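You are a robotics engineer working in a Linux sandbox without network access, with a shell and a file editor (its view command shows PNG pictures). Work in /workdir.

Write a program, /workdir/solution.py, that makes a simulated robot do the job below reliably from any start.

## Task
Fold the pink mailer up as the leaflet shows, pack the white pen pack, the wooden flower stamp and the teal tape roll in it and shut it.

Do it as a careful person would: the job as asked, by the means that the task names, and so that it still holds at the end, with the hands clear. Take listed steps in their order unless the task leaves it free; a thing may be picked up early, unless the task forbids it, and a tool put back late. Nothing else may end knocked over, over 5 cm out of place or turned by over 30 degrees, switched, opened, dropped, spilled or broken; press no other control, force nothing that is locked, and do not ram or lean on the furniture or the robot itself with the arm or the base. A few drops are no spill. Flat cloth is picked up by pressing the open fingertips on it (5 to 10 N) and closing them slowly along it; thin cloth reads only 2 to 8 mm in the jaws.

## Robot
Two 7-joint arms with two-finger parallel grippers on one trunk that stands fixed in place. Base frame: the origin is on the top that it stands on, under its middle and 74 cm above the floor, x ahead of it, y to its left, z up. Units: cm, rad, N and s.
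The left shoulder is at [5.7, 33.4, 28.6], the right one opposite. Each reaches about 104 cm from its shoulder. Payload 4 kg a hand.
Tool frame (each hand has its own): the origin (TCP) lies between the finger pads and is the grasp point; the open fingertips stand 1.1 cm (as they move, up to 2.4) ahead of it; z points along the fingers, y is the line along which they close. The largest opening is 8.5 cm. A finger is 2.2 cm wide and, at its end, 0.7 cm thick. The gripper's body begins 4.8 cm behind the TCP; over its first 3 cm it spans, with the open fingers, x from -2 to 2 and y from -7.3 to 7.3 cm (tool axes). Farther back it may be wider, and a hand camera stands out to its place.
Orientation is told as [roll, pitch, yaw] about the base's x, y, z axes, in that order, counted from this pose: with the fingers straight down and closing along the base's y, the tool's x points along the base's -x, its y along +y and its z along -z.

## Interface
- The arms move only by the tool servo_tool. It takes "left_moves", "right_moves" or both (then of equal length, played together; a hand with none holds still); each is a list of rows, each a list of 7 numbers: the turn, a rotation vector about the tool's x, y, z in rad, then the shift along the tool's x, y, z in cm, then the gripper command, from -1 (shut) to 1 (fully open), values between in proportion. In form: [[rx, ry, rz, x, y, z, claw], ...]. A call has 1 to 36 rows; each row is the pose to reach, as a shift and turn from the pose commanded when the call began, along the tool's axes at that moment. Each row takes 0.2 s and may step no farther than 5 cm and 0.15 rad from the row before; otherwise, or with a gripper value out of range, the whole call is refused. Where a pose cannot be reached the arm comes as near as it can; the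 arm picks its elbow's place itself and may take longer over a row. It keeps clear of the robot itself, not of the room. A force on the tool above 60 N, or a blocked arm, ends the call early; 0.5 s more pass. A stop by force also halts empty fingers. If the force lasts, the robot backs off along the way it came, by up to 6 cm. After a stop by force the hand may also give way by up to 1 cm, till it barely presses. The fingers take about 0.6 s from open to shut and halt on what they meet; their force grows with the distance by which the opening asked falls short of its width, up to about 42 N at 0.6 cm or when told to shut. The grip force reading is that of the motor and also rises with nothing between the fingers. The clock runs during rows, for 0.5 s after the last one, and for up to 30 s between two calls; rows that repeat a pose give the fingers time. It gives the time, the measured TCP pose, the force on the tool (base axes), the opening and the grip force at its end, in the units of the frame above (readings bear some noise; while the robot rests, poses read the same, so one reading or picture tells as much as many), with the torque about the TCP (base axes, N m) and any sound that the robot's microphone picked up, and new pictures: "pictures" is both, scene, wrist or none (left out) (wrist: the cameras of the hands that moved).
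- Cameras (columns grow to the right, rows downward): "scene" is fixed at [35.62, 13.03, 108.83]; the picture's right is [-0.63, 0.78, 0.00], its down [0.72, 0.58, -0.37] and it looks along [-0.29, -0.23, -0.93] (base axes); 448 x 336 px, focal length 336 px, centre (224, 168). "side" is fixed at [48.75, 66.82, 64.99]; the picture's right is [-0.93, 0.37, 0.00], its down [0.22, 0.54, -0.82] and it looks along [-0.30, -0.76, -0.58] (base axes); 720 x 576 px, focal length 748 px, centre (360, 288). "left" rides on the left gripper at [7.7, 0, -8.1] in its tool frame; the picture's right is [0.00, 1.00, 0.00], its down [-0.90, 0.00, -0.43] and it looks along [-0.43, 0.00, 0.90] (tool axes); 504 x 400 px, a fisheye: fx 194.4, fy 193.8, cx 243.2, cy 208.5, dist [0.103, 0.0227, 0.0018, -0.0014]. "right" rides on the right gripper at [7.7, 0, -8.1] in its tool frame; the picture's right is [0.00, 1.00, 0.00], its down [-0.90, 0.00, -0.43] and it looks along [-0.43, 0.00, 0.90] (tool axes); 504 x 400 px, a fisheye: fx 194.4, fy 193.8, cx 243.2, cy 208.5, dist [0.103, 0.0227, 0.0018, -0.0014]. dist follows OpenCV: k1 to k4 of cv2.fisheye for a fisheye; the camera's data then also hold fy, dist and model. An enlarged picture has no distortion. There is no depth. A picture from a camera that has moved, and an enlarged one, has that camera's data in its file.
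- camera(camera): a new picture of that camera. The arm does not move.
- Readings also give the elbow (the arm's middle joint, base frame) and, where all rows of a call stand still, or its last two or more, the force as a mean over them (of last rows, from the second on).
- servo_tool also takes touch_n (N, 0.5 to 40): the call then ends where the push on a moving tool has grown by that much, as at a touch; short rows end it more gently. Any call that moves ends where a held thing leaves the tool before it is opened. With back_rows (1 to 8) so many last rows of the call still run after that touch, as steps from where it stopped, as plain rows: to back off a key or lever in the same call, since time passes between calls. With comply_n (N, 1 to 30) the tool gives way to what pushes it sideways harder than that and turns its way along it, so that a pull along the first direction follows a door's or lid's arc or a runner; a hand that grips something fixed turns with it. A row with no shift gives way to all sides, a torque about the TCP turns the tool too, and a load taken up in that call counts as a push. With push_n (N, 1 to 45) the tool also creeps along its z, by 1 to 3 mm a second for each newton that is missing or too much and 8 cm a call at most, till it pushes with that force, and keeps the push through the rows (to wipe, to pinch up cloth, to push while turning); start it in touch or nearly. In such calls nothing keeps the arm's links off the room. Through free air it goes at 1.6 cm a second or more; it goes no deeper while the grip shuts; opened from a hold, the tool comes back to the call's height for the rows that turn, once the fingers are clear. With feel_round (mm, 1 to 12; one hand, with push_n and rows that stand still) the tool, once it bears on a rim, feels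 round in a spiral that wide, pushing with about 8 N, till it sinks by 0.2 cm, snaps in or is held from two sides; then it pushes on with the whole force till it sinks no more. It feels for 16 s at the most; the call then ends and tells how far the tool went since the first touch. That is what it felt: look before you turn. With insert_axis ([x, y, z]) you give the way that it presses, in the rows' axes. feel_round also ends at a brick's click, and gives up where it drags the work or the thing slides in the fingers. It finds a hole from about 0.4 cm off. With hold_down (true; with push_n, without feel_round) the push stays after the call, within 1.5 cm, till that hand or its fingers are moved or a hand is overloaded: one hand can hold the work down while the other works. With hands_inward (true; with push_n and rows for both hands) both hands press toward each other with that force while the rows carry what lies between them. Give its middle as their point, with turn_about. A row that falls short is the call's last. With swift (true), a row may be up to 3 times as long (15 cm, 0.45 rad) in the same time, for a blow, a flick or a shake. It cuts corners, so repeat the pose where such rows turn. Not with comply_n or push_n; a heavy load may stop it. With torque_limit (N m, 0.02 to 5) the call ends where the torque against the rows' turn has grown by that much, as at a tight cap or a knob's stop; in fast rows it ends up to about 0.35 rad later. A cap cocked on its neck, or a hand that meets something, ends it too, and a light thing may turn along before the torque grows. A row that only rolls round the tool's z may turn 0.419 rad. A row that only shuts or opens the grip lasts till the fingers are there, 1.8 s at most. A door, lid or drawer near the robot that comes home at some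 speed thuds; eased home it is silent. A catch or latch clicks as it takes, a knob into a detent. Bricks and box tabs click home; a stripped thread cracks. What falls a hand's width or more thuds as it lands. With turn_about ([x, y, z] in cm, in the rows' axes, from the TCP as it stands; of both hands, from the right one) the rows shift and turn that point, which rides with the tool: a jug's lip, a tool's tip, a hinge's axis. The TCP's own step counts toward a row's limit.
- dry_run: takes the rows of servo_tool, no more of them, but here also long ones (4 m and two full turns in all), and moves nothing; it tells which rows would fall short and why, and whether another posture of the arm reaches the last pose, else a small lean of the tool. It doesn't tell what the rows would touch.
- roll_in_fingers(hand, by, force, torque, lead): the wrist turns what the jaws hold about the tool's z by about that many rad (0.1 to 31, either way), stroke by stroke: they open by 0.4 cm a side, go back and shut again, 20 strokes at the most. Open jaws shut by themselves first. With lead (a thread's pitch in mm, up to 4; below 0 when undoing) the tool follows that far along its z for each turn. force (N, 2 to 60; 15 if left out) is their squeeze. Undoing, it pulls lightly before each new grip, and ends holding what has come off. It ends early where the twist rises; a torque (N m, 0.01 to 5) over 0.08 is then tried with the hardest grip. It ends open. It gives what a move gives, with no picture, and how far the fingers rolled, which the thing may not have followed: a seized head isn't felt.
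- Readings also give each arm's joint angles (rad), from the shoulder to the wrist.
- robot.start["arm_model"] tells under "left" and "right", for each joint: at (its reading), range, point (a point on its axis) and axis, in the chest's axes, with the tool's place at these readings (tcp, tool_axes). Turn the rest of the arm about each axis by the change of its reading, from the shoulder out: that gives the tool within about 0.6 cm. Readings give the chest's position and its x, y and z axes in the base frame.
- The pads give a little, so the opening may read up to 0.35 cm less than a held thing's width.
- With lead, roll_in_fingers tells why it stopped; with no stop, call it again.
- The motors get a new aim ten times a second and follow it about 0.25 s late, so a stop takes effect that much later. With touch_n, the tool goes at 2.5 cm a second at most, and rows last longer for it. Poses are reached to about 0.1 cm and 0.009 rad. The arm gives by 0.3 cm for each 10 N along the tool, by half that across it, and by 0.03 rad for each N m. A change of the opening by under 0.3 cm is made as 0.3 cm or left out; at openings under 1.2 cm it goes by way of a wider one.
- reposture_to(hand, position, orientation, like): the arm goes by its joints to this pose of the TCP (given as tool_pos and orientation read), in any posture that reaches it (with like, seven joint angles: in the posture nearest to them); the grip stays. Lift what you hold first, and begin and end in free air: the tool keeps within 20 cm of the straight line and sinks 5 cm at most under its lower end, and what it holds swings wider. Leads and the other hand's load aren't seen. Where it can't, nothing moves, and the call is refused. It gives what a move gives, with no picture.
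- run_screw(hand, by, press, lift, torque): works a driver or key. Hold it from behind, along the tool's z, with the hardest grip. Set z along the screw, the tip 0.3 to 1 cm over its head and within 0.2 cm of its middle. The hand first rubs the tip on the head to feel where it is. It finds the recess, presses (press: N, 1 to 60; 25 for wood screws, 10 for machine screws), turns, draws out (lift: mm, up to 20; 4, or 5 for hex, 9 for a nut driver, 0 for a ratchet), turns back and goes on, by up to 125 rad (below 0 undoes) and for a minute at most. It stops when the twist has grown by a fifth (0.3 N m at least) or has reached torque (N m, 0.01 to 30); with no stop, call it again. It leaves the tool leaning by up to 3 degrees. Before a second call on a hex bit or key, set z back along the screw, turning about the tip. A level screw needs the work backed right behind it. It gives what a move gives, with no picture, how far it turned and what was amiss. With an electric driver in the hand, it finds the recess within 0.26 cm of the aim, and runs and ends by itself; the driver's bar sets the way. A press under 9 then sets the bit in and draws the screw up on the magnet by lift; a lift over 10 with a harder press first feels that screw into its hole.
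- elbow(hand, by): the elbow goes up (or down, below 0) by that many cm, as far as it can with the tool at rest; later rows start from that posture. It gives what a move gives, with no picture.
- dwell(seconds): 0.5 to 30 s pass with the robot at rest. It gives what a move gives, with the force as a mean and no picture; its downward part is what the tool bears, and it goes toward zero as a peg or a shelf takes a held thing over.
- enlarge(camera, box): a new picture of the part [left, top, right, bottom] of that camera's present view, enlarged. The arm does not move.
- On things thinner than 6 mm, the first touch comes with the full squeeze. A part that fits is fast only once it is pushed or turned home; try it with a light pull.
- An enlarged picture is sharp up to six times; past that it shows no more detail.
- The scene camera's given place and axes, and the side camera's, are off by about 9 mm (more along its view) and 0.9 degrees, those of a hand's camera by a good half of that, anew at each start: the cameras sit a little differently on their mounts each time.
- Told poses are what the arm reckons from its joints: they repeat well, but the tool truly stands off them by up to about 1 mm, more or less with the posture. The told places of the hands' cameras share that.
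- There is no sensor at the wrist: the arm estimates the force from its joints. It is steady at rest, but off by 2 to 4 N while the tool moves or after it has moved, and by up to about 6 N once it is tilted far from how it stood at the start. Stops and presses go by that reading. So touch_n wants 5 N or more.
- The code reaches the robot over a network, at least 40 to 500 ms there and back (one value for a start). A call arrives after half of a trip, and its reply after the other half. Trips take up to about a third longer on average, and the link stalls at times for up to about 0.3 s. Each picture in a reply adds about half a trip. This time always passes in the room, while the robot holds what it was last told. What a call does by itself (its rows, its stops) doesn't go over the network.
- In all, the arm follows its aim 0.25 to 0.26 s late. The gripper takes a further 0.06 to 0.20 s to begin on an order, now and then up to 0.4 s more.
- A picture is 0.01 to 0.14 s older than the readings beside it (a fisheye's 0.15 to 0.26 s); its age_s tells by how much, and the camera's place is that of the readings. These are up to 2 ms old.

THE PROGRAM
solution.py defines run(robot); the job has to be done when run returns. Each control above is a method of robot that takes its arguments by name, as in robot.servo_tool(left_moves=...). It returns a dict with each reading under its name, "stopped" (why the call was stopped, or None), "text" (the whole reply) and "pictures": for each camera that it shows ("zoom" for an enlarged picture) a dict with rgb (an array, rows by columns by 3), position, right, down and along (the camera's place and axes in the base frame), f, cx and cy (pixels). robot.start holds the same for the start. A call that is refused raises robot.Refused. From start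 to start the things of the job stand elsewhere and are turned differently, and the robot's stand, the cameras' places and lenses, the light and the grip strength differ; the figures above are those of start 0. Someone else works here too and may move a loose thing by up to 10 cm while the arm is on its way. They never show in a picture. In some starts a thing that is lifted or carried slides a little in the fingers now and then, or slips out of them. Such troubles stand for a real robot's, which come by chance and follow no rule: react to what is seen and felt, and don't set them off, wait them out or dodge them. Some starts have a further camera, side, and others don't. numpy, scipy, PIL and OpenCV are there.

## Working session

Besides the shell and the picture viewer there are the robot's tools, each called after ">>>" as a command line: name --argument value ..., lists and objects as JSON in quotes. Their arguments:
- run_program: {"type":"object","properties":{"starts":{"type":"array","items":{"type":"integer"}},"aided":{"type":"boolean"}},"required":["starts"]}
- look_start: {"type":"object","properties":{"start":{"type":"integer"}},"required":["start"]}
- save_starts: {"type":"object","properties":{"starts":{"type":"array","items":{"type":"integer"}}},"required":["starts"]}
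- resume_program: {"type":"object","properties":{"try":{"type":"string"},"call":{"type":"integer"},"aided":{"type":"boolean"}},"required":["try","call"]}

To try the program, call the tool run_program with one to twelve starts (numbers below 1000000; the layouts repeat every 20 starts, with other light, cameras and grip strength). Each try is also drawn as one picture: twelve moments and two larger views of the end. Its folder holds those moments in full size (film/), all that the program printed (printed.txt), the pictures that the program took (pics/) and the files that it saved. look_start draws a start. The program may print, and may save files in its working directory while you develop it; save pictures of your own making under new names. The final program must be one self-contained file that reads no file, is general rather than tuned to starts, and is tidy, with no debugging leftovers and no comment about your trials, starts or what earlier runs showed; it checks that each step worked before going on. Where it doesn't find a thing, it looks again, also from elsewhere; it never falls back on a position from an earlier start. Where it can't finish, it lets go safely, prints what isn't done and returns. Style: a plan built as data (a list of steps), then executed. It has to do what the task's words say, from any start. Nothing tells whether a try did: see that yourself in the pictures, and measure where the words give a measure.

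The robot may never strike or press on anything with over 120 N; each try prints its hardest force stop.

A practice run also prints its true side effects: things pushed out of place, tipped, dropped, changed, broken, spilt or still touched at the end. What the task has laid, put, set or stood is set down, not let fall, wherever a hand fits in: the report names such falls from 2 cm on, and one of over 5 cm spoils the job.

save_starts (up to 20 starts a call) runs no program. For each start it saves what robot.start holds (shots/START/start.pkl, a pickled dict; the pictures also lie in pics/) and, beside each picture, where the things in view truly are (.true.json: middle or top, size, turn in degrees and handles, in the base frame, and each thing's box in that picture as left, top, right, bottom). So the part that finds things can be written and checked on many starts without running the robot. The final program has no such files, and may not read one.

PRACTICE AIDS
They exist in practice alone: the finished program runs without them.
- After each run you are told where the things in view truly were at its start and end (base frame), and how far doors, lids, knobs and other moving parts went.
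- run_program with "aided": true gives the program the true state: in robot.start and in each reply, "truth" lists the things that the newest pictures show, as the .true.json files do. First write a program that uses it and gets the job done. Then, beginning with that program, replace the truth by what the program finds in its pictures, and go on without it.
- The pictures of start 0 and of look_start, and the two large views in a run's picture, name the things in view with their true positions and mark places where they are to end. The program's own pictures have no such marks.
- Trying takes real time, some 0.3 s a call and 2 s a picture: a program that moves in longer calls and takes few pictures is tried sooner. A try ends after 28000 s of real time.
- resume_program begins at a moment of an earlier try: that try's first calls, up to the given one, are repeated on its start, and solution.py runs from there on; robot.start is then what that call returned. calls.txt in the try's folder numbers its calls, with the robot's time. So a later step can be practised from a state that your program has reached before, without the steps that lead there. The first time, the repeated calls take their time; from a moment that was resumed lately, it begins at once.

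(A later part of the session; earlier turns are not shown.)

```bash
cd /workdir; mkdir -p v; python3 -c "
import pickle,json,numpy as np
from PIL import Image
ims=[]
for i in range(20):
    s=pickle.load(open(f'shots/{i}/start.pkl','rb'))
    t=json.load(open(f'shots/{i}/pics/000_scene.true.json'))
    print(i,s['chest position'],s['left_tool_pos'],s['right_tool_pos'],s['pictures']['scene']['position'],s['pictures']['side']['position'], s['arm_model']['left']['point'][0],s['arm_model']['right']['point'][0])
    for th in t['things']:
        print('    ',{k:v for k,v in th.items() if k not in('box',)})
    ims.append(s['pictures'])
for k in range(0,20,4):
    a=np.vstack([np.hstack([ims[k+2*r+c]['side']['rgb'] for c in range(2)]) for r in range(2)])
    Image.fromarray(a).save(f'v/side{k}.png')
a=np.vstack([np.hstack([ims[4*r+c]['scene']['rgb'] for c in range(4)]) for r in range(5)])
Image.fromarray(a).save(f'v/scene_all.png')
"
```

```text
0 [-0.0, -0.01, 28.58] [47.99, 25.35, 31.48] [45.02, -9.29, 28.36] [ 35.62  13.03 108.83] [48.75 66.82 64.99] [6.0, 33.0, -12.83] [6.0, -33.0, -12.83]
     {'name': 'pink mailer', 'centre': [10.1, -16.1, 0.2], 'size': [18.6, 10.3, 0.3], 'yaw': 94.0, 'tilt': 0, 'foot_top_z': [0.0, 0.3]}
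     {'name': 'white pen pack', 'centre': [5.1, 19.5, 1.8], 'size': [4.4, 14.8, 1.7], 'yaw': 92.0, 'tilt': 0, 'foot_top_z': [0.9, 2.6]}
     {'name': 'pink mailer inside', 'top': [9.7, -16.2, 0.3], 'size': [14.2, 7.6], 'yaw': 94.0}
     {'name': 'wooden flower stamp', 'centre': [18.0, 17.9, 1.8], 'size': [3.8, 5.0, 1.8], 'yaw': -178.0, 'tilt': 0, 'foot_top_z': [0.9, 2.7]}
     {'name': 'teal tape roll', 'centre': [25.5, 21.7, 1.7], 'size': [4.4, 4.4, 1.6], 'yaw': 92.0, 'tilt': 0, 'foot_top_z': [0.9, 2.5]}
     {'name': 'pink mailer front wall', 'centre': [18.8, -15.5, 0.2], 'moves': 'turns', 'axis': [0.07, -1.0, 0.0], 'pivot': [15.2, -15.8, 0.2], 'now': -0.0, 'shut_open': [90.0, 0.0]}
     {'name': 'pink mailer right front ear', 'centre': [17.9, -4.3, 0.2], 'handles': [[17.4, -2.6, 0.2]], 'moves': 'turns', 'axis': [1.0, 0.07, 0.0], 'pivot': [18.3, -6.5, 0.2], 'now': -0.0, 'shut_open': [90.0, 0.0]}
     {'name': 'pink mailer left front ear', 'centre': [19.5, -26.8, 0.2], 'handles': [[19.3, -28.4, 0.2]], 'moves': 'turns', 'axis': [-1.0, -0.07, 0.0], 'pivot': [19.6, -24.5, 0.2], 'now': -0.0, 'shut_open': [90.0, 0.0]}
1 [-0.01, 0.01, 28.57] [36.48, 9.03, 33.42] [44.98, -30.53, 30.32] [ 30.12 -13.62 113.77] [ 25.   105.96 138.95] [6.0, 33.0, -12.83] [6.0, -33.0, -12.83]
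     {'name': 'pink mailer', 'centre': [24.4, -22.8, 0.2], 'size': [18.6, 10.3, 0.3], 'yaw': 100.0, 'tilt': 0, 'foot_top_z': [0.0, 0.3]}
     {'name': 'white pen pack', 'centre': [8.0, 16.2, 1.8], 'size': [4.4, 14.8, 1.7], 'yaw': 82.0, 'tilt': 0, 'foot_top_z': [0.9, 2.6]}
     {'name': 'pink mailer inside', 'top': [24.0, -22.9, 0.3], 'size': [14.2, 7.6], 'yaw': 100.0}
     {'name': 'wooden flower stamp', 'centre': [20.4, 12.4, 1.8], 'size': [3.8, 5.0, 1.8], 'yaw': 172.0, 'tilt': 0, 'foot_top_z': [0.9, 2.7]}
     {'name': 'teal tape roll', 'centre': [28.5, 14.7, 1.7], 'size': [4.4, 4.4, 1.6], 'yaw': 82.0, 'tilt': 0, 'foot_top_z': [0.9, 2.5]}
     {'name': 'pink mailer left front ear', 'centre': [34.9, -32.4, 0.2], 'handles': [[34.8, -34.1, 0.2]], 'moves': 'turns', 'axis': [-0.98, -0.17, 0.0], 'pivot': [34.7, -30.1, 0.2], 'now': -0.0, 'shut_open': [90.0, 0.0]}
     {'name': 'pink mailer front wall', 'centre': [33.1, -21.3, 0.2], 'moves': 'turns', 'axis': [0.17, -0.98, 0.0], 'pivot': [29.5, -21.9, 0.2], 'now': -0.0, 'shut_open': [90.0, 0.0]}
     {'name': 'pink mailer left outer wall', 'centre': [26.7, -35.6, 0.2], 'moves': 'turns', 'axis': [-0.98, -0.17, 0.0], 'pivot': [26.0, -32.0, 0.2], 'now': -0.0, 'shut_open': [90.0, 0.0]}
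     {'name': 'pink mailer left wall top', 'centre': [27.4, -39.5, 0.2], 'moves': 'turns', 'axis': [-0.98, -0.17, 0.0], 'pivot': [27.3, -39.2, 0.2], 'now': 0.0, 'shut_open': [90.0, 0.0]}
     {'name': 'pink mailer left inner wall', 'centre': [28.0, -43.4, 0.2], 'handles': [[28.5, -46.2, 0.2]], 'moves': 'turns', 'axis': [-0.98, -0.17, 0.0], 'pivot': [27.4, -39.9, 0.2], 'now': 0.0, 'shut_open': [90.0, 0.0]}
     {'name': 'pink mailer right inner wall', 'centre': [20.8, -2.2, 0.2], 'handles': [[20.3, 0.6, 0.2]], 'moves': 'turns', 'axis': [0.98, 0.17, 0.0], 'pivot': [21.4, -5.8, 0.2], 'now': 0.0, 'shut_open': [90.0, 0.0]}
     {'name': 'pink mailer right front ear', 'centre': [31.0, -10.2, 0.2], 'handles': [[30.3, -8.6, 0.2]], 'moves': 'turns', 'axis': [0.98, 0.17, 0.0], 'pivot': [31.6, -12.4, 0.2], 'now': -0.0, 'shut_open': [90.0, 0.0]}
     {'name': 'order board', 'centre': [15.9, 15.1, 0.5], 'size': [13.0, 33.0, 0.9], 'yaw': 82.0, 'tilt': 0, 'foot_top_z': [0.0, 0.9]}
     {'name': 'pink mailer right wall top', 'centre': [21.5, -6.1, 0.2], 'moves': 'turns', 'axis': [0.98, 0.17, 0.0], 'pivot': [21.5, -6.4, 0.2], 'now': 0.0, 'shut_open': [90.0, 0.0]}
     {'name': 'pink mailer left back ear', 'centre': [17.9, -35.4, 0.2], 'handles': [[18.5, -37.0, 0.2]], 'moves': 'turns', 'axis': [-0.98, -0.17, 0.0], 'pivot': [17.2, -33.2, 0.2], 'now': 0.0, 'shut_open': [90.0, 0.0]}
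     {'name': 'pink mailer right outer wall', 'centre': [22.2, -10.0, 0.2], 'moves': 'turns', 'axis': [0.98, 0.17, 0.0], 'pivot': [22.8, -13.6, 0.2], 'now': -0.0, 'shut_open': [90.0, 0.0]}
2 [-0.01, -0.0, 28.58] [47.95, 25.5, 33.22] [45.5, -6.59, 28.78] [  7.94  -1.89 117.74] [101.39   9.55  74.25] [6.0, 33.0, -12.83] [6.0, -33.0, -12.83]
     {'name': 'pink mailer', 'centre': [22.9, -7.5, 0.2], 'size': [18.6, 10.3, 0.3], 'yaw': 24.0, 'tilt': 0, 'foot_top_z': [0.0, 0.3]}
     {'name': 'white pen pack', 'centre': [39.6, 27.8, 1.8], 'size': [4.4, 14.8, 1.7], 'yaw': 35.0, 'tilt': 0, 'foot_top_z': [0.9, 2.6]}
     {'name': 'pink mailer inside', 'top': [22.7, -7.1, 0.3], 'size': [14.2, 7.6], 'yaw': 24.0}
     {'name': 'wooden flower stamp', 'centre': [45.2, 16.2, 1.8], 'size': [3.8, 5.0, 1.8], 'yaw': 125.0, 'tilt': 0, 'foot_top_z': [0.9, 2.7]}
     {'name': 'teal tape roll', 'centre': [52.5, 11.8, 1.7], 'size': [4.4, 4.4, 1.6], 'yaw': 35.0, 'tilt': 0, 'foot_top_z': [0.9, 2.5]}
     {'name': 'pink mailer right inner wall', 'centre': [41.9, 1.0, 0.2], 'handles': [[44.5, 2.2, 0.2]], 'moves': 'turns', 'axis': [0.41, -0.91, 0.0], 'pivot': [38.7, -0.4, 0.2], 'now': 0.0, 'shut_open': [90.0, 0.0]}
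     {'name': 'pink mailer right wall top', 'centre': [38.4, -0.6, 0.2], 'moves': 'turns', 'axis': [0.41, -0.91, 0.0], 'pivot': [38.1, -0.7, 0.2], 'now': 0.0, 'shut_open': [90.0, 0.0]}
     {'name': 'pink mailer right front ear', 'centre': [36.7, -10.8, 0.2], 'handles': [[38.1, -9.8, 0.2]], 'moves': 'turns', 'axis': [0.41, -0.91, 0.0], 'pivot': [34.7, -11.9, 0.2], 'now': -0.0, 'shut_open': [90.0, 0.0]}
     {'name': 'pink mailer right outer wall', 'centre': [34.7, -2.2, 0.2], 'moves': 'turns', 'axis': [0.41, -0.91, 0.0], 'pivot': [31.4, -3.7, 0.2], 'now': -0.0, 'shut_open': [90.0, 0.0]}
     {'name': 'order board', 'centre': [44.1, 21.2, 0.5], 'size': [13.0, 33.0, 0.9], 'yaw': 35.0, 'tilt': 0, 'foot_top_z': [0.0, 0.9]}
     {'name': 'pink mailer right back ear', 'centre': [29.6, 5.0, 0.2], 'handles': [[31.3, 5.3, 0.2]], 'moves': 'turns', 'axis': [0.41, -0.91, 0.0], 'pivot': [27.5, 4.3, 0.2], 'now': 0.0, 'shut_open': [90.0, 0.0]}
     {'name': 'pink mailer front wall', 'centre': [26.5, -15.5, 0.2], 'moves': 'turns', 'axis': [-0.91, -0.41, 0.0], 'pivot': [25.0, -12.2, 0.2], 'now': -0.0, 'shut_open': [90.0, 0.0]}
     {'name': 'pink mailer back wall', 'centre': [19.3, 0.5, 0.2], 'moves': 'turns', 'axis': [0.91, 0.41, 0.0], 'pivot': [20.8, -2.8, 0.2], 'now': -0.0, 'shut_open': [90.0, 0.0]}
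     {'name': 'pink mailer right lid wing', 'centre': [25.7, 12.8, 0.2], 'handles': [[28.0, 14.8, 0.2]], 'moves': 'turns', 'axis': [0.41, -0.91, 0.0], 'pivot': [23.3, 11.6, 0.2], 'now': 0.0, 'shut_open': [90.0, 0.0]}
     {'name': 'yellow t-shirt', 'centre': [26.4, 45.7, 2.2], 'corners': [[32.9, 52.7, 1.7], [16.7, 51.0, 1.0], [22.1, 33.6, 0.5], [35.4, 39.2, 1.5]], 'top_z': 6.5, 'own_corners': [[31.6, 43.8, 0.3], [25.7, 45.6, 0.2], [28.5, 52.4, 0.1], [21.4, 34.5, 0.1]], 'lies_open': 0.22, 'neck': [20.7, 46.5, 0.2]}
     {'name': 'pink mailer left front ear', 'centre': [16.1, -20.0, 0.2], 'handles': [[14.4, -20.3, 0.2]], 'moves': 'turns', 'axis': [-0.41, 0.91, 0.0], 'pivot': [18.3, -19.3, 0.2], 'now': -0.0, 'shut_open': [90.0, 0.0]}
3 [0.02, -0.02, 28.58] [46.57, 27.97, 27.26] [45.19, -8.33, 28.45] [ 28.75   5.72 113.1 ] [-28.91  45.62  88.63] [6.0, 33.0, -12.83] [6.0, -33.0, -12.83]
     {'name': 'pink mailer', 'centre': [14.6, -15.4, 0.2], 'size': [18.6, 10.3, 0.3], 'yaw': 54.0, 'tilt': 0, 'foot_top_z': [0.0, 0.3]}
     {'name': 'white pen pack', 'centre': [1.2, 18.6, 1.8], 'size': [4.4, 14.8, 1.7], 'yaw': 92.0, 'tilt': 0, 'foot_top_z': [0.9, 2.6]}
     {'name': 'pink mailer inside', 'top': [14.2, -15.1, 0.3], 'size': [14.2, 7.6], 'yaw': 54.0}
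     {'name': 'wooden flower stamp', 'centre': [14.1, 17.2, 1.8], 'size': [3.8, 5.0, 1.8], 'yaw': -178.0, 'tilt': 0, 'foot_top_z': [0.9, 2.7]}
     {'name': 'teal tape roll', 'centre': [21.6, 21.0, 1.7], 'size': [4.4, 4.4, 1.6], 'yaw': 92.0, 'tilt': 0, 'foot_top_z': [0.9, 2.5]}
     {'name': 'pink mailer right front ear', 'centre': [28.2, -11.3, 0.2], 'handles': [[28.8, -9.7, 0.2]], 'moves': 'turns', 'axis': [0.81, -0.58, 0.0], 'pivot': [27.0, -13.3, 0.2], 'now': -0.0, 'shut_open': [90.0, 0.0]}
     {'name': 'pink mailer right inner wall', 'centre': [26.8, 1.6, 0.2], 'handles': [[28.4, 3.9, 0.2]], 'moves': 'turns', 'axis': [0.81, -0.58, 0.0], 'pivot': [24.7, -1.3, 0.2], 'now': 0.0, 'shut_open': [90.0, 0.0]}
     {'name': 'pink mailer right wall top', 'centre': [24.5, -1.6, 0.2], 'moves': 'turns', 'axis': [0.81, -0.58, 0.0], 'pivot': [24.3, -1.9, 0.2], 'now': 0.0, 'shut_open': [90.0, 0.0]}
     {'name': 'pink mailer right outer wall', 'centre': [22.2, -4.8, 0.2], 'moves': 'turns', 'axis': [0.81, -0.58, 0.0], 'pivot': [20.0, -7.8, 0.2], 'now': -0.0, 'shut_open': [90.0, 0.0]}
     {'name': 'pink mailer front wall', 'centre': [21.7, -20.5, 0.2], 'moves': 'turns', 'axis': [-0.58, -0.81, 0.0], 'pivot': [18.7, -18.4, 0.2], 'now': -0.0, 'shut_open': [90.0, 0.0]}
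     {'name': 'pink mailer right back ear', 'centre': [14.1, -1.2, 0.2], 'handles': [[15.4, 0.0, 0.2]], 'moves': 'turns', 'axis': [0.81, -0.58, 0.0], 'pivot': [12.6, -2.9, 0.2], 'now': 0.0, 'shut_open': [90.0, 0.0]}
4 [-0.01, -0.0, 28.56] [45.15, 8.99, 26.3] [44.63, -31.02, 28.87] [ 40.01  -3.34 106.11] [36.96 60.93 67.3 ] [6.0, 33.0, -12.83] [6.0, -33.0, -12.83]
     {'name': 'pink mailer', 'centre': [21.9, -23.5, 0.2], 'size': [18.6, 10.3, 0.3], 'yaw': 102.0, 'tilt': 0, 'foot_top_z': [0.0, 0.3]}
     {'name': 'white pen pack', 'centre': [7.0, 16.0, 1.8], 'size': [4.4, 14.8, 1.7], 'yaw': 93.0, 'tilt': 0, 'foot_top_z': [0.9, 2.6]}
     {'name': 'pink mailer inside', 'top': [21.5, -23.6, 0.3], 'size': [14.2, 7.6], 'yaw': 102.0}
     {'name': 'wooden flower stamp', 'centre': [19.8, 14.6, 1.8], 'size': [3.8, 5.0, 1.8], 'yaw': -177.0, 'tilt': 0, 'foot_top_z': [0.9, 2.7]}
     {'name': 'teal tape roll', 'centre': [27.4, 18.5, 1.7], 'size': [4.4, 4.4, 1.6], 'yaw': 93.0, 'tilt': 0, 'foot_top_z': [0.9, 2.5]}
     {'name': 'pink mailer left front ear', 'centre': [32.6, -32.8, 0.2], 'handles': [[32.6, -34.5, 0.2]], 'moves': 'turns', 'axis': [-0.98, -0.2, 0.0], 'pivot': [32.4, -30.5, 0.2], 'now': -0.0, 'shut_open': [90.0, 0.0]}
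     {'name': 'pink mailer front wall', 'centre': [30.5, -21.7, 0.2], 'moves': 'turns', 'axis': [0.2, -0.98, 0.0], 'pivot': [26.9, -22.5, 0.2], 'now': -0.0, 'shut_open': [90.0, 0.0]}
     {'name': 'pink mailer left outer wall', 'centre': [24.5, -36.3, 0.2], 'moves': 'turns', 'axis': [-0.98, -0.2, 0.0], 'pivot': [23.8, -32.7, 0.2], 'now': -0.0, 'shut_open': [90.0, 0.0]}
     {'name': 'pink mailer left wall top', 'centre': [25.3, -40.2, 0.2], 'moves': 'turns', 'axis': [-0.98, -0.2, 0.0], 'pivot': [25.3, -39.8, 0.2], 'now': 0.0, 'shut_open': [90.0, 0.0]}
     {'name': 'pink mailer left inner wall', 'centre': [26.1, -44.0, 0.2], 'handles': [[26.7, -46.7, 0.2]], 'moves': 'turns', 'axis': [-0.98, -0.2, 0.0], 'pivot': [25.4, -40.5, 0.2], 'now': 0.0, 'shut_open': [90.0, 0.0]}
     {'name': 'pink mailer right front ear', 'centre': [28.0, -10.7, 0.2], 'handles': [[27.3, -9.2, 0.2]], 'moves': 'turns', 'axis': [0.98, 0.2, 0.0], 'pivot': [28.7, -12.9, 0.2], 'now': -0.0, 'shut_open': [90.0, 0.0]}
     {'name': 'pink mailer right inner wall', 'centre': [17.6, -3.1, 0.2], 'handles': [[17.0, -0.3, 0.2]], 'moves': 'turns', 'axis': [0.98, 0.2, 0.0], 'pivot': [18.3, -6.6, 0.2], 'now': 0.0, 'shut_open': [90.0, 0.0]}
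     {'name': 'order board', 'centre': [14.9, 16.4, 0.5], 'size': [13.0, 33.0, 0.9], 'yaw': 93.0, 'tilt': 0, 'foot_top_z': [0.0, 0.9]}
     {'name': 'pink mailer right wall top', 'centre': [18.4, -6.9, 0.2], 'moves': 'turns', 'axis': [0.98, 0.2, 0.0], 'pivot': [18.5, -7.2, 0.2], 'now': 0.0, 'shut_open': [90.0, 0.0]}
     {'name': 'pink mailer left back ear', 'centre': [15.7, -36.3, 0.2], 'handles': [[16.4, -37.9, 0.2]], 'moves': 'turns', 'axis': [-0.98, -0.2, 0.0], 'pivot': [15.0, -34.1, 0.2], 'now': 0.0, 'shut_open': [90.0, 0.0]}
     {'name': 'pink mailer right outer wall', 'centre': [19.2, -10.8, 0.2], 'moves': 'turns', 'axis': [0.98, 0.2, 0.0], 'pivot': [20.0, -14.4, 0.2], 'now': -0.0, 'shut_open': [90.0, 0.0]}
5 [0.0, 0.0, 28.6] [44.35, 12.33, 27.57] [49.93, -29.67, 31.33] [ 39.52  -6.61 110.42] [-27.58 154.63 152.9 ] [6.0, 33.0, -12.83] [6.0, -33.0, -12.83]
     {'name': 'pink mailer', 'centre': [20.2, -19.2, 0.2], 'size': [18.6, 10.3, 0.3], 'yaw': 70.0, 'tilt': 0, 'foot_top_z': [0.0, 0.3]}
     {'name': 'white pen pack', 'centre': [8.3, 13.9, 1.8], 'size': [4.4, 14.8, 1.7], 'yaw': 98.0, 'tilt': 0, 'foot_top_z': [0.9, 2.6]}
     {'name': 'pink mailer inside', 'top': [19.9, -19.1, 0.3], 'size': [14.2, 7.6], 'yaw': 70.0}
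     {'name': 'wooden flower stamp', 'centre': [21.3, 13.6, 1.8], 'size': [3.8, 5.0, 1.8], 'yaw': -172.0, 'tilt': 0, 'foot_top_z': [0.9, 2.7]}
     {'name': 'teal tape roll', 'centre': [28.4, 18.1, 1.7], 'size': [4.4, 4.4, 1.6], 'yaw': 98.0, 'tilt': 0, 'foot_top_z': [0.9, 2.5]}
     {'name': 'pink mailer right inner wall', 'centre': [27.4, 0.4, 0.2], 'handles': [[28.4, 3.1, 0.2]], 'moves': 'turns', 'axis': [0.94, -0.35, 0.0], 'pivot': [26.2, -3.0, 0.2], 'now': 0.0, 'shut_open': [90.0, 0.0]}
     {'name': 'pink mailer right wall top', 'centre': [26.1, -3.3, 0.2], 'moves': 'turns', 'axis': [0.94, -0.35, 0.0], 'pivot': [26.0, -3.6, 0.2], 'now': 0.0, 'shut_open': [90.0, 0.0]}
     {'name': 'pink mailer right front ear', 'centre': [32.2, -11.6, 0.2], 'handles': [[32.5, -9.9, 0.2]], 'moves': 'turns', 'axis': [0.94, -0.35, 0.0], 'pivot': [31.7, -13.8, 0.2], 'now': -0.0, 'shut_open': [90.0, 0.0]}
     {'name': 'pink mailer front wall', 'centre': [28.5, -22.2, 0.2], 'moves': 'turns', 'axis': [-0.35, -0.94, 0.0], 'pivot': [25.1, -21.0, 0.2], 'now': -0.0, 'shut_open': [90.0, 0.0]}
     {'name': 'pink mailer right outer wall', 'centre': [24.7, -7.0, 0.2], 'moves': 'turns', 'axis': [0.94, -0.35, 0.0], 'pivot': [23.5, -10.5, 0.2], 'now': -0.0, 'shut_open': [90.0, 0.0]}
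     {'name': 'order board', 'centre': [16.2, 15.0, 0.5], 'size': [13.0, 33.0, 0.9], 'yaw': 98.0, 'tilt': 0, 'foot_top_z': [0.0, 0.9]}
     {'name': 'pink mailer left front ear', 'centre': [24.5, -32.8, 0.2], 'handles': [[23.5, -34.2, 0.2]], 'moves': 'turns', 'axis': [-0.94, 0.35, 0.0], 'pivot': [25.5, -30.7, 0.2], 'now': -0.0, 'shut_open': [90.0, 0.0]}
     {'name': 'pink mailer right back ear', 'centre': [16.0, -5.6, 0.2], 'handles': [[16.9, -4.2, 0.2]], 'moves': 'turns', 'axis': [0.94, -0.35, 0.0], 'pivot': [15.0, -7.7, 0.2], 'now': 0.0, 'shut_open': [90.0, 0.0]}
6 [0.0, -0.01, 28.59] [44.51, 11.17, 28.19] [46.06, -28.87, 24.13] [ 34.25  -3.02 111.69] [-23.91  46.92  79.92] [6.0, 33.0, -12.83] [6.0, -33.0, -12.83]
     {'name': 'pink mailer', 'centre': [24.2, -20.0, 0.2], 'size': [18.6, 10.3, 0.3], 'yaw': 83.0, 'tilt': 0, 'foot_top_z': [0.0, 0.3]}
< truncated lines 89-227 >
...ves': 'turns', 'axis': [-0.38, 0.93, 0.0], 'pivot': [20.7, -21.9, 0.2], 'now': -0.0, 'shut_open': [90.0, 0.0]}
     {'name': 'pink mailer right outer wall', 'centre': [20.5, -8.0, 0.2], 'moves': 'turns', 'axis': [0.93, 0.38, 0.0], 'pivot': [21.9, -11.3, 0.2], 'now': -0.0, 'shut_open': [90.0, 0.0]}
     {'name': 'pink mailer right wall top', 'centre': [19.0, -4.3, 0.2], 'moves': 'turns', 'axis': [0.93, 0.38, 0.0], 'pivot': [19.2, -4.6, 0.2], 'now': 0.0, 'shut_open': [90.0, 0.0]}
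     {'name': 'pink mailer right inner wall', 'centre': [17.5, -0.7, 0.2], 'handles': [[16.5, 2.0, 0.2]], 'moves': 'turns', 'axis': [0.93, 0.38, 0.0], 'pivot': [18.9, -4.0, 0.2], 'now': 0.0, 'shut_open': [90.0, 0.0]}
15 [-0.01, 0.0, 28.58] [41.96, 18.84, 31.8] [44.7, -10.75, 24.39] [ -8.33 -18.46 148.06] [104.59   4.84  71.1 ] [6.0, 33.0, -12.83] [6.0, -33.0, -12.83]
     {'name': 'pink mailer', 'centre': [24.4, -12.3, 0.2], 'size': [18.6, 10.3, 0.3], 'yaw': 27.0, 'tilt': 0, 'foot_top_z': [0.0, 0.3]}
     {'name': 'white pen pack', 'centre': [39.1, 27.5, 1.8], 'size': [4.4, 14.8, 1.7], 'yaw': 50.0, 'tilt': 0, 'foot_top_z': [0.9, 2.6]}
     {'name': 'pink mailer inside', 'top': [24.2, -11.9, 0.3], 'size': [14.2, 7.6], 'yaw': 27.0}
     {'name': 'wooden flower stamp', 'centre': [47.7, 17.8, 1.8], 'size': [3.8, 5.0, 1.8], 'yaw': 140.0, 'tilt': 0, 'foot_top_z': [0.9, 2.7]}
     {'name': 'teal tape roll', 'centre': [55.8, 15.6, 1.7], 'size': [4.4, 4.4, 1.6], 'yaw': 50.0, 'tilt': 0, 'foot_top_z': [0.9, 2.5]}
     {'name': 'pink mailer right front ear', 'centre': [38.3, -14.9, 0.2], 'handles': [[39.6, -13.8, 0.2]], 'moves': 'turns', 'axis': [0.45, -0.89, 0.0], 'pivot': [36.4, -16.2, 0.2], 'now': -0.0, 'shut_open': [90.0, 0.0]}
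     {'name': 'pink mailer right wall top', 'centre': [39.5, -4.6, 0.2], 'moves': 'turns', 'axis': [0.45, -0.89, 0.0], 'pivot': [39.2, -4.8, 0.2], 'now': 0.0, 'shut_open': [90.0, 0.0]}
     {'name': 'pink mailer right inner wall', 'centre': [43.0, -2.9, 0.2], 'handles': [[45.5, -1.6, 0.2]], 'moves': 'turns', 'axis': [0.45, -0.89, 0.0], 'pivot': [39.8, -4.5, 0.2], 'now': 0.0, 'shut_open': [90.0, 0.0]}
     {'name': 'pink mailer right outer wall', 'centre': [36.0, -6.4, 0.2], 'moves': 'turns', 'axis': [0.45, -0.89, 0.0], 'pivot': [32.7, -8.1, 0.2], 'now': -0.0, 'shut_open': [90.0, 0.0]}
     {'name': 'pink mailer right back ear', 'centre': [30.5, 0.5, 0.2], 'handles': [[32.2, 0.9, 0.2]], 'moves': 'turns', 'axis': [0.45, -0.89, 0.0], 'pivot': [28.4, -0.3, 0.2], 'now': 0.0, 'shut_open': [90.0, 0.0]}
     {'name': 'pink mailer front wall', 'centre': [28.3, -20.1, 0.2], 'moves': 'turns', 'axis': [-0.89, -0.45, 0.0], 'pivot': [26.7, -16.9, 0.2], 'now': -0.0, 'shut_open': [90.0, 0.0]}
     {'name': 'order board', 'centre': [45.2, 22.4, 0.5], 'size': [13.0, 33.0, 0.9], 'yaw': 50.0, 'tilt': 0, 'foot_top_z': [0.0, 0.9]}
     {'name': 'pink mailer back wall', 'centre': [20.4, -4.4, 0.2], 'moves': 'turns', 'axis': [0.89, 0.45, 0.0], 'pivot': [22.0, -7.7, 0.2], 'now': -0.0, 'shut_open': [90.0, 0.0]}
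     {'name': 'pink mailer right lid wing', 'centre': [26.2, 8.1, 0.2], 'handles': [[28.4, 10.2, 0.2]], 'moves': 'turns', 'axis': [0.45, -0.89, 0.0], 'pivot': [23.9, 6.8, 0.2], 'now': 0.0, 'shut_open': [90.0, 0.0]}
     {'name': 'pink mailer left front ear', 'centre': [18.2, -25.1, 0.2], 'handles': [[16.5, -25.5, 0.2]], 'moves': 'turns', 'axis': [-0.45, 0.89, 0.0], 'pivot': [20.3, -24.3, 0.2], 'now': -0.0, 'shut_open': [90.0, 0.0]}
     {'name': 'pink mailer lid', 'centre': [16.5, 3.3, 0.2], 'moves': 'turns', 'axis': [0.89, 0.45, 0.0], 'pivot': [18.7, -1.2, 0.2], 'now': -0.0, 'shut_open': [90.0, 0.0]}
16 [0.0, 0.0, 28.58] [51.51, 17.27, 23.89] [41.83, -19.07, 34.09] [ 37.64   6.47 112.27] [ 78.37  69.61 155.71] [6.0, 33.0, -12.83] [6.0, -33.0, -12.83]
     {'name': 'pink mailer', 'centre': [21.1, -22.3, 0.2], 'size': [18.6, 10.3, 0.3], 'yaw': 106.0, 'tilt': 0, 'foot_top_z': [0.0, 0.3]}
     {'name': 'white pen pack', 'centre': [8.0, 18.4, 1.8], 'size': [4.4, 14.8, 1.7], 'yaw': 89.0, 'tilt': 0, 'foot_top_z': [0.9, 2.6]}
     {'name': 'pink mailer inside', 'top': [20.7, -22.4, 0.3], 'size': [14.2, 7.6], 'yaw': 106.0}
     {'name': 'wooden flower stamp', 'centre': [20.8, 16.1, 1.8], 'size': [3.8, 5.0, 1.8], 'yaw': 179.0, 'tilt': 0, 'foot_top_z': [0.9, 2.7]}
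     {'name': 'teal tape roll', 'centre': [28.6, 19.4, 1.7], 'size': [4.4, 4.4, 1.6], 'yaw': 89.0, 'tilt': 0, 'foot_top_z': [0.9, 2.5]}
     {'name': 'pink mailer front wall', 'centre': [29.5, -19.8, 0.2], 'moves': 'turns', 'axis': [0.28, -0.96, 0.0], 'pivot': [26.1, -20.9, 0.2], 'now': -0.0, 'shut_open': [90.0, 0.0]}
     {'name': 'pink mailer left front ear', 'centre': [32.6, -30.7, 0.2], 'handles': [[32.7, -32.4, 0.2]], 'moves': 'turns', 'axis': [-0.96, -0.28, 0.0], 'pivot': [32.2, -28.4, 0.2], 'now': -0.0, 'shut_open': [90.0, 0.0]}
     {'name': 'pink mailer right front ear', 'centre': [26.2, -9.1, 0.2], 'handles': [[25.4, -7.6, 0.2]], 'moves': 'turns', 'axis': [0.96, 0.28, 0.0], 'pivot': [27.1, -11.2, 0.2], 'now': -0.0, 'shut_open': [90.0, 0.0]}
     {'name': 'pink mailer left outer wall', 'centre': [24.8, -34.8, 0.2], 'moves': 'turns', 'axis': [-0.96, -0.28, 0.0], 'pivot': [23.8, -31.3, 0.2], 'now': -0.0, 'shut_open': [90.0, 0.0]}
     {'name': 'pink mailer left wall top', 'centre': [25.9, -38.6, 0.2], 'moves': 'turns', 'axis': [-0.96, -0.28, 0.0], 'pivot': [25.8, -38.3, 0.2], 'now': 0.0, 'shut_open': [90.0, 0.0]}
     {'name': 'order board', 'centre': [16.0, 18.2, 0.5], 'size': [13.0, 33.0, 0.9], 'yaw': 89.0, 'tilt': 0, 'foot_top_z': [0.0, 0.9]}
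     {'name': 'pink mailer right outer wall', 'centre': [17.4, -9.8, 0.2], 'moves': 'turns', 'axis': [0.96, 0.28, 0.0], 'pivot': [18.5, -13.4, 0.2], 'now': -0.0, 'shut_open': [90.0, 0.0]}
     {'name': 'pink mailer left inner wall', 'centre': [27.0, -42.3, 0.2], 'handles': [[27.8, -45.1, 0.2]], 'moves': 'turns', 'axis': [-0.96, -0.28, 0.0], 'pivot': [26.0, -38.9, 0.2], 'now': 0.0, 'shut_open': [90.0, 0.0]}
     {'name': 'pink mailer right wall top', 'centre': [16.3, -6.0, 0.2], 'moves': 'turns', 'axis': [0.96, 0.28, 0.0], 'pivot': [16.4, -6.4, 0.2], 'now': 0.0, 'shut_open': [90.0, 0.0]}
17 [-0.02, 0.0, 28.57] [42.79, 16.78, 28.25] [43.45, -15.09, 25.86] [ 33.39   0.79 109.55] [ 70.84 -66.26  70.32] [6.0, 33.0, -12.83] [6.0, -33.0, -12.83]
     {'name': 'pink mailer', 'centre': [24.4, -18.8, 0.2], 'size': [18.6, 10.3, 0.3], 'yaw': 120.0, 'tilt': 0, 'foot_top_z': [0.0, 0.3]}
     {'name': 'white pen pack', 'centre': [7.4, 19.0, 1.8], 'size': [4.4, 14.8, 1.7], 'yaw': 85.0, 'tilt': 0, 'foot_top_z': [0.9, 2.6]}
     {'name': 'pink mailer inside', 'top': [24.0, -19.0, 0.3], 'size': [14.2, 7.6], 'yaw': 120.0}
     {'name': 'wooden flower stamp', 'centre': [19.9, 15.8, 1.8], 'size': [3.8, 5.0, 1.8], 'yaw': 175.0, 'tilt': 0, 'foot_top_z': [0.9, 2.7]}
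     {'name': 'teal tape roll', 'centre': [27.9, 18.6, 1.7], 'size': [4.4, 4.4, 1.6], 'yaw': 85.0, 'tilt': 0, 'foot_top_z': [0.9, 2.5]}
     {'name': 'pink mailer left front ear', 'centre': [37.5, -24.2, 0.2], 'handles': [[38.0, -25.9, 0.2]], 'moves': 'turns', 'axis': [-0.87, -0.5, 0.0], 'pivot': [36.5, -22.1, 0.2], 'now': -0.0, 'shut_open': [90.0, 0.0]}
     {'name': 'pink mailer front wall', 'centre': [32.0, -14.4, 0.2], 'moves': 'turns', 'axis': [0.5, -0.87, 0.0], 'pivot': [28.8, -16.2, 0.2], 'now': -0.0, 'shut_open': [90.0, 0.0]}
     {'name': 'pink mailer left outer wall', 'centre': [30.8, -30.0, 0.2], 'moves': 'turns', 'axis': [-0.87, -0.5, 0.0], 'pivot': [29.0, -26.9, 0.2], 'now': -0.0, 'shut_open': [90.0, 0.0]}
     {'name': 'pink mailer right front ear', 'centre': [26.3, -4.7, 0.2], 'handles': [[25.1, -3.4, 0.2]], 'moves': 'turns', 'axis': [0.87, 0.5, 0.0], 'pivot': [27.6, -6.6, 0.2], 'now': -0.0, 'shut_open': [90.0, 0.0]}
     {'name': 'pink mailer left wall top', 'centre': [32.8, -33.5, 0.2], 'moves': 'turns', 'axis': [-0.87, -0.5, 0.0], 'pivot': [32.6, -33.2, 0.2], 'now': 0.0, 'shut_open': [90.0, 0.0]}
     {'name': 'pink mailer left inner wall', 'centre': [34.7, -36.9, 0.2], 'handles': [[36.2, -39.3, 0.2]], 'moves': 'turns', 'axis': [-0.87, -0.5, 0.0], 'pivot': [33.0, -33.8, 0.2], 'now': 0.0, 'shut_open': [90.0, 0.0]}
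     {'name': 'pink mailer right outer wall', 'centre': [17.9, -7.5, 0.2], 'moves': 'turns', 'axis': [0.87, 0.5, 0.0], 'pivot': [19.7, -10.7, 0.2], 'now': -0.0, 'shut_open': [90.0, 0.0]}
     {'name': 'pink mailer left back ear', 'centre': [22.5, -32.8, 0.2], 'handles': [[23.6, -34.1, 0.2]], 'moves': 'turns', 'axis': [-0.87, -0.5, 0.0], 'pivot': [21.1, -31.0, 0.2], 'now': 0.0, 'shut_open': [90.0, 0.0]}
     {'name': 'pink mailer back wall', 'centre': [16.7, -23.1, 0.2], 'moves': 'turns', 'axis': [-0.5, 0.87, 0.0], 'pivot': [19.9, -21.3, 0.2], 'now': -0.0, 'shut_open': [90.0, 0.0]}
     {'name': 'order board', 'centre': [15.4, 18.3, 0.5], 'size': [13.0, 33.0, 0.9], 'yaw': 85.0, 'tilt': 0, 'foot_top_z': [0.0, 0.9]}
     {'name': 'pink mailer right wall top', 'centre': [15.9, -4.0, 0.2], 'moves': 'turns', 'axis': [0.87, 0.5, 0.0], 'pivot': [16.1, -4.3, 0.2], 'now': 0.0, 'shut_open': [90.0, 0.0]}
18 [-0.01, -0.02, 28.58] [40.55, 42.4, 33.34] [37.57, -2.51, 27.45] [ 37.45  25.28 113.79] [138.17   2.34 148.44] [6.0, 33.0, -12.83] [6.0, -33.0, -12.83]
     {'name': 'pink mailer', 'centre': [19.2, -3.5, 0.2], 'size': [18.6, 10.3, 0.3], 'yaw': 39.0, 'tilt': 0, 'foot_top_z': [0.0, 0.3]}
     {'name': 'white pen pack', 'centre': [54.0, 21.0, 1.8], 'size': [4.4, 14.8, 1.7], 'yaw': -121.0, 'tilt': 0, 'foot_top_z': [0.9, 2.6]}
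     {'name': 'pink mailer inside', 'top': [18.9, -3.2, 0.3], 'size': [14.2, 7.6], 'yaw': 39.0}
     {'name': 'wooden flower stamp', 'centre': [44.1, 29.3, 1.8], 'size': [3.8, 5.0, 1.8], 'yaw': -31.0, 'tilt': 0, 'foot_top_z': [0.9, 2.7]}
     {'name': 'teal tape roll', 'centre': [35.7, 30.3, 1.7], 'size': [4.4, 4.4, 1.6], 'yaw': -121.0, 'tilt': 0, 'foot_top_z': [0.9, 2.5]}
     {'name': 'pink mailer right front ear', 'centre': [33.4, -3.1, 0.2], 'handles': [[34.4, -1.8, 0.2]], 'moves': 'turns', 'axis': [0.63, -0.78, 0.0], 'pivot': [31.7, -4.7, 0.2], 'now': -0.0, 'shut_open': [90.0, 0.0]}
     {'name': 'pink mailer right outer wall', 'centre': [29.3, 4.7, 0.2], 'moves': 'turns', 'axis': [0.63, -0.78, 0.0], 'pivot': [26.4, 2.4, 0.2], 'now': -0.0, 'shut_open': [90.0, 0.0]}
     {'name': 'pink mailer right wall top', 'centre': [32.4, 7.2, 0.2], 'moves': 'turns', 'axis': [0.63, -0.78, 0.0], 'pivot': [32.1, 7.0, 0.2], 'now': 0.0, 'shut_open': [90.0, 0.0]}
     {'name': 'pink mailer right inner wall', 'centre': [35.4, 9.6, 0.2], 'handles': [[37.6, 11.4, 0.2]], 'moves': 'turns', 'axis': [0.63, -0.78, 0.0], 'pivot': [32.6, 7.4, 0.2], 'now': 0.0, 'shut_open': [90.0, 0.0]}
     {'name': 'pink mailer front wall', 'centre': [24.7, -10.3, 0.2], 'moves': 'turns', 'axis': [-0.78, -0.63, 0.0], 'pivot': [22.4, -7.5, 0.2], 'now': -0.0, 'shut_open': [90.0, 0.0]}
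     {'name': 'pink mailer right back ear', 'centre': [22.5, 10.3, 0.2], 'handles': [[24.0, 11.1, 0.2]], 'moves': 'turns', 'axis': [0.63, -0.78, 0.0], 'pivot': [20.6, 9.1, 0.2], 'now': 0.0, 'shut_open': [90.0, 0.0]}
     {'name': 'yellow t-shirt', 'centre': [26.4, 45.7, 2.2], 'corners': [[32.9, 52.7, 1.7], [16.7, 51.0, 1.0], [22.1, 33.6, 0.5], [35.4, 39.2, 1.5]], 'top_z': 6.5, 'own_corners': [[31.6, 43.8, 0.3], [25.7, 45.6, 0.2], [28.5, 52.4, 0.1], [21.4, 34.5, 0.1]], 'lies_open': 0.22, 'neck': [20.7, 46.5, 0.2]}
     {'name': 'pink mailer back wall', 'centre': [13.6, 3.4, 0.2], 'moves': 'turns', 'axis': [0.78, 0.63, 0.0], 'pivot': [15.9, 0.5, 0.2], 'now': -0.0, 'shut_open': [90.0, 0.0]}
     {'name': 'order board', 'centre': [47.2, 25.1, 0.5], 'size': [13.0, 33.0, 0.9], 'yaw': -121.0, 'tilt': 0, 'foot_top_z': [0.0, 0.9]}
     {'name': 'pink mailer left front ear', 'centre': [15.8, -17.3, 0.2], 'handles': [[14.3, -18.1, 0.2]], 'moves': 'turns', 'axis': [-0.63, 0.78, 0.0], 'pivot': [17.8, -16.0, 0.2], 'now': -0.0, 'shut_open': [90.0, 0.0]}
     {'name': 'pink mailer right lid wing', 'centre': [16.7, 16.8, 0.2], 'handles': [[18.4, 19.4, 0.2]], 'moves': 'turns', 'axis': [0.63, -0.78, 0.0], 'pivot': [14.7, 15.1, 0.2], 'now': 0.0, 'shut_open': [90.0, 0.0]}
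19 [0.0, 0.01, 28.59] [42.68, 17.04, 27.34] [47.3, -26.78, 32.38] [ 45.39   7.39 107.09] [ 80.94  65.43 153.53] [6.0, 33.0, -12.83] [6.0, -33.0, -12.83]
     {'name': 'pink mailer', 'centre': [21.8, -19.2, 0.2], 'size': [18.6, 10.3, 0.3], 'yaw': 99.0, 'tilt': 0, 'foot_top_z': [0.0, 0.3]}
     {'name': 'white pen pack', 'centre': [7.5, 14.8, 1.8], 'size': [4.4, 14.8, 1.7], 'yaw': 89.0, 'tilt': 0, 'foot_top_z': [0.9, 2.6]}
     {'name': 'pink mailer inside', 'top': [21.4, -19.2, 0.3], 'size': [14.2, 7.6], 'yaw': 99.0}
     {'name': 'wooden flower stamp', 'centre': [20.2, 12.6, 1.8], 'size': [3.8, 5.0, 1.8], 'yaw': 179.0, 'tilt': 0, 'foot_top_z': [0.9, 2.7]}
     {'name': 'teal tape roll', 'centre': [28.0, 15.9, 1.7], 'size': [4.4, 4.4, 1.6], 'yaw': 89.0, 'tilt': 0, 'foot_top_z': [0.9, 2.5]}
     {'name': 'pink mailer left front ear', 'centre': [32.1, -28.9, 0.2], 'handles': [[32.0, -30.6, 0.2]], 'moves': 'turns', 'axis': [-0.99, -0.16, 0.0], 'pivot': [32.0, -26.6, 0.2], 'now': -0.0, 'shut_open': [90.0, 0.0]}
     {'name': 'pink mailer front wall', 'centre': [30.4, -17.8, 0.2], 'moves': 'turns', 'axis': [0.16, -0.99, 0.0], 'pivot': [26.9, -18.4, 0.2], 'now': -0.0, 'shut_open': [90.0, 0.0]}
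     {'name': 'order board', 'centre': [15.5, 14.7, 0.5], 'size': [13.0, 33.0, 0.9], 'yaw': 89.0, 'tilt': 0, 'foot_top_z': [0.0, 0.9]}
     {'name': 'pink mailer right front ear', 'centre': [28.5, -6.7, 0.2], 'handles': [[27.9, -5.1, 0.2]], 'moves': 'turns', 'axis': [0.99, 0.16, 0.0], 'pivot': [29.1, -8.9, 0.2], 'now': -0.0, 'shut_open': [90.0, 0.0]}
     {'name': 'pink mailer right inner wall', 'centre': [18.5, 1.4, 0.2], 'handles': [[18.0, 4.2, 0.2]], 'moves': 'turns', 'axis': [0.99, 0.16, 0.0], 'pivot': [19.0, -2.1, 0.2], 'now': 0.0, 'shut_open': [90.0, 0.0]}
     {'name': 'pink mailer left outer wall', 'centre': [23.9, -32.0, 0.2], 'moves': 'turns', 'axis': [-0.99, -0.16, 0.0], 'pivot': [23.3, -28.4, 0.2], 'now': -0.0, 'shut_open': [90.0, 0.0]}
     {'name': 'pink mailer left wall top', 'centre': [24.5, -35.9, 0.2], 'moves': 'turns', 'axis': [-0.99, -0.16, 0.0], 'pivot': [24.4, -35.6, 0.2], 'now': 0.0, 'shut_open': [90.0, 0.0]}
     {'name': 'pink mailer right wall top', 'centre': [19.1, -2.4, 0.2], 'moves': 'turns', 'axis': [0.99, 0.16, 0.0], 'pivot': [19.1, -2.8, 0.2], 'now': 0.0, 'shut_open': [90.0, 0.0]}
     {'name': 'pink mailer left inner wall', 'centre': [25.1, -39.8, 0.2], 'handles': [[25.6, -42.6, 0.2]], 'moves': 'turns', 'axis': [-0.99, -0.16, 0.0], 'pivot': [24.5, -36.3, 0.2], 'now': 0.0, 'shut_open': [90.0, 0.0]}
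     {'name': 'pink mailer right outer wall', 'centre': [19.7, -6.3, 0.2], 'moves': 'turns', 'axis': [0.99, 0.16, 0.0], 'pivot': [20.3, -10.0, 0.2], 'now': -0.0, 'shut_open': [90.0, 0.0]}
```

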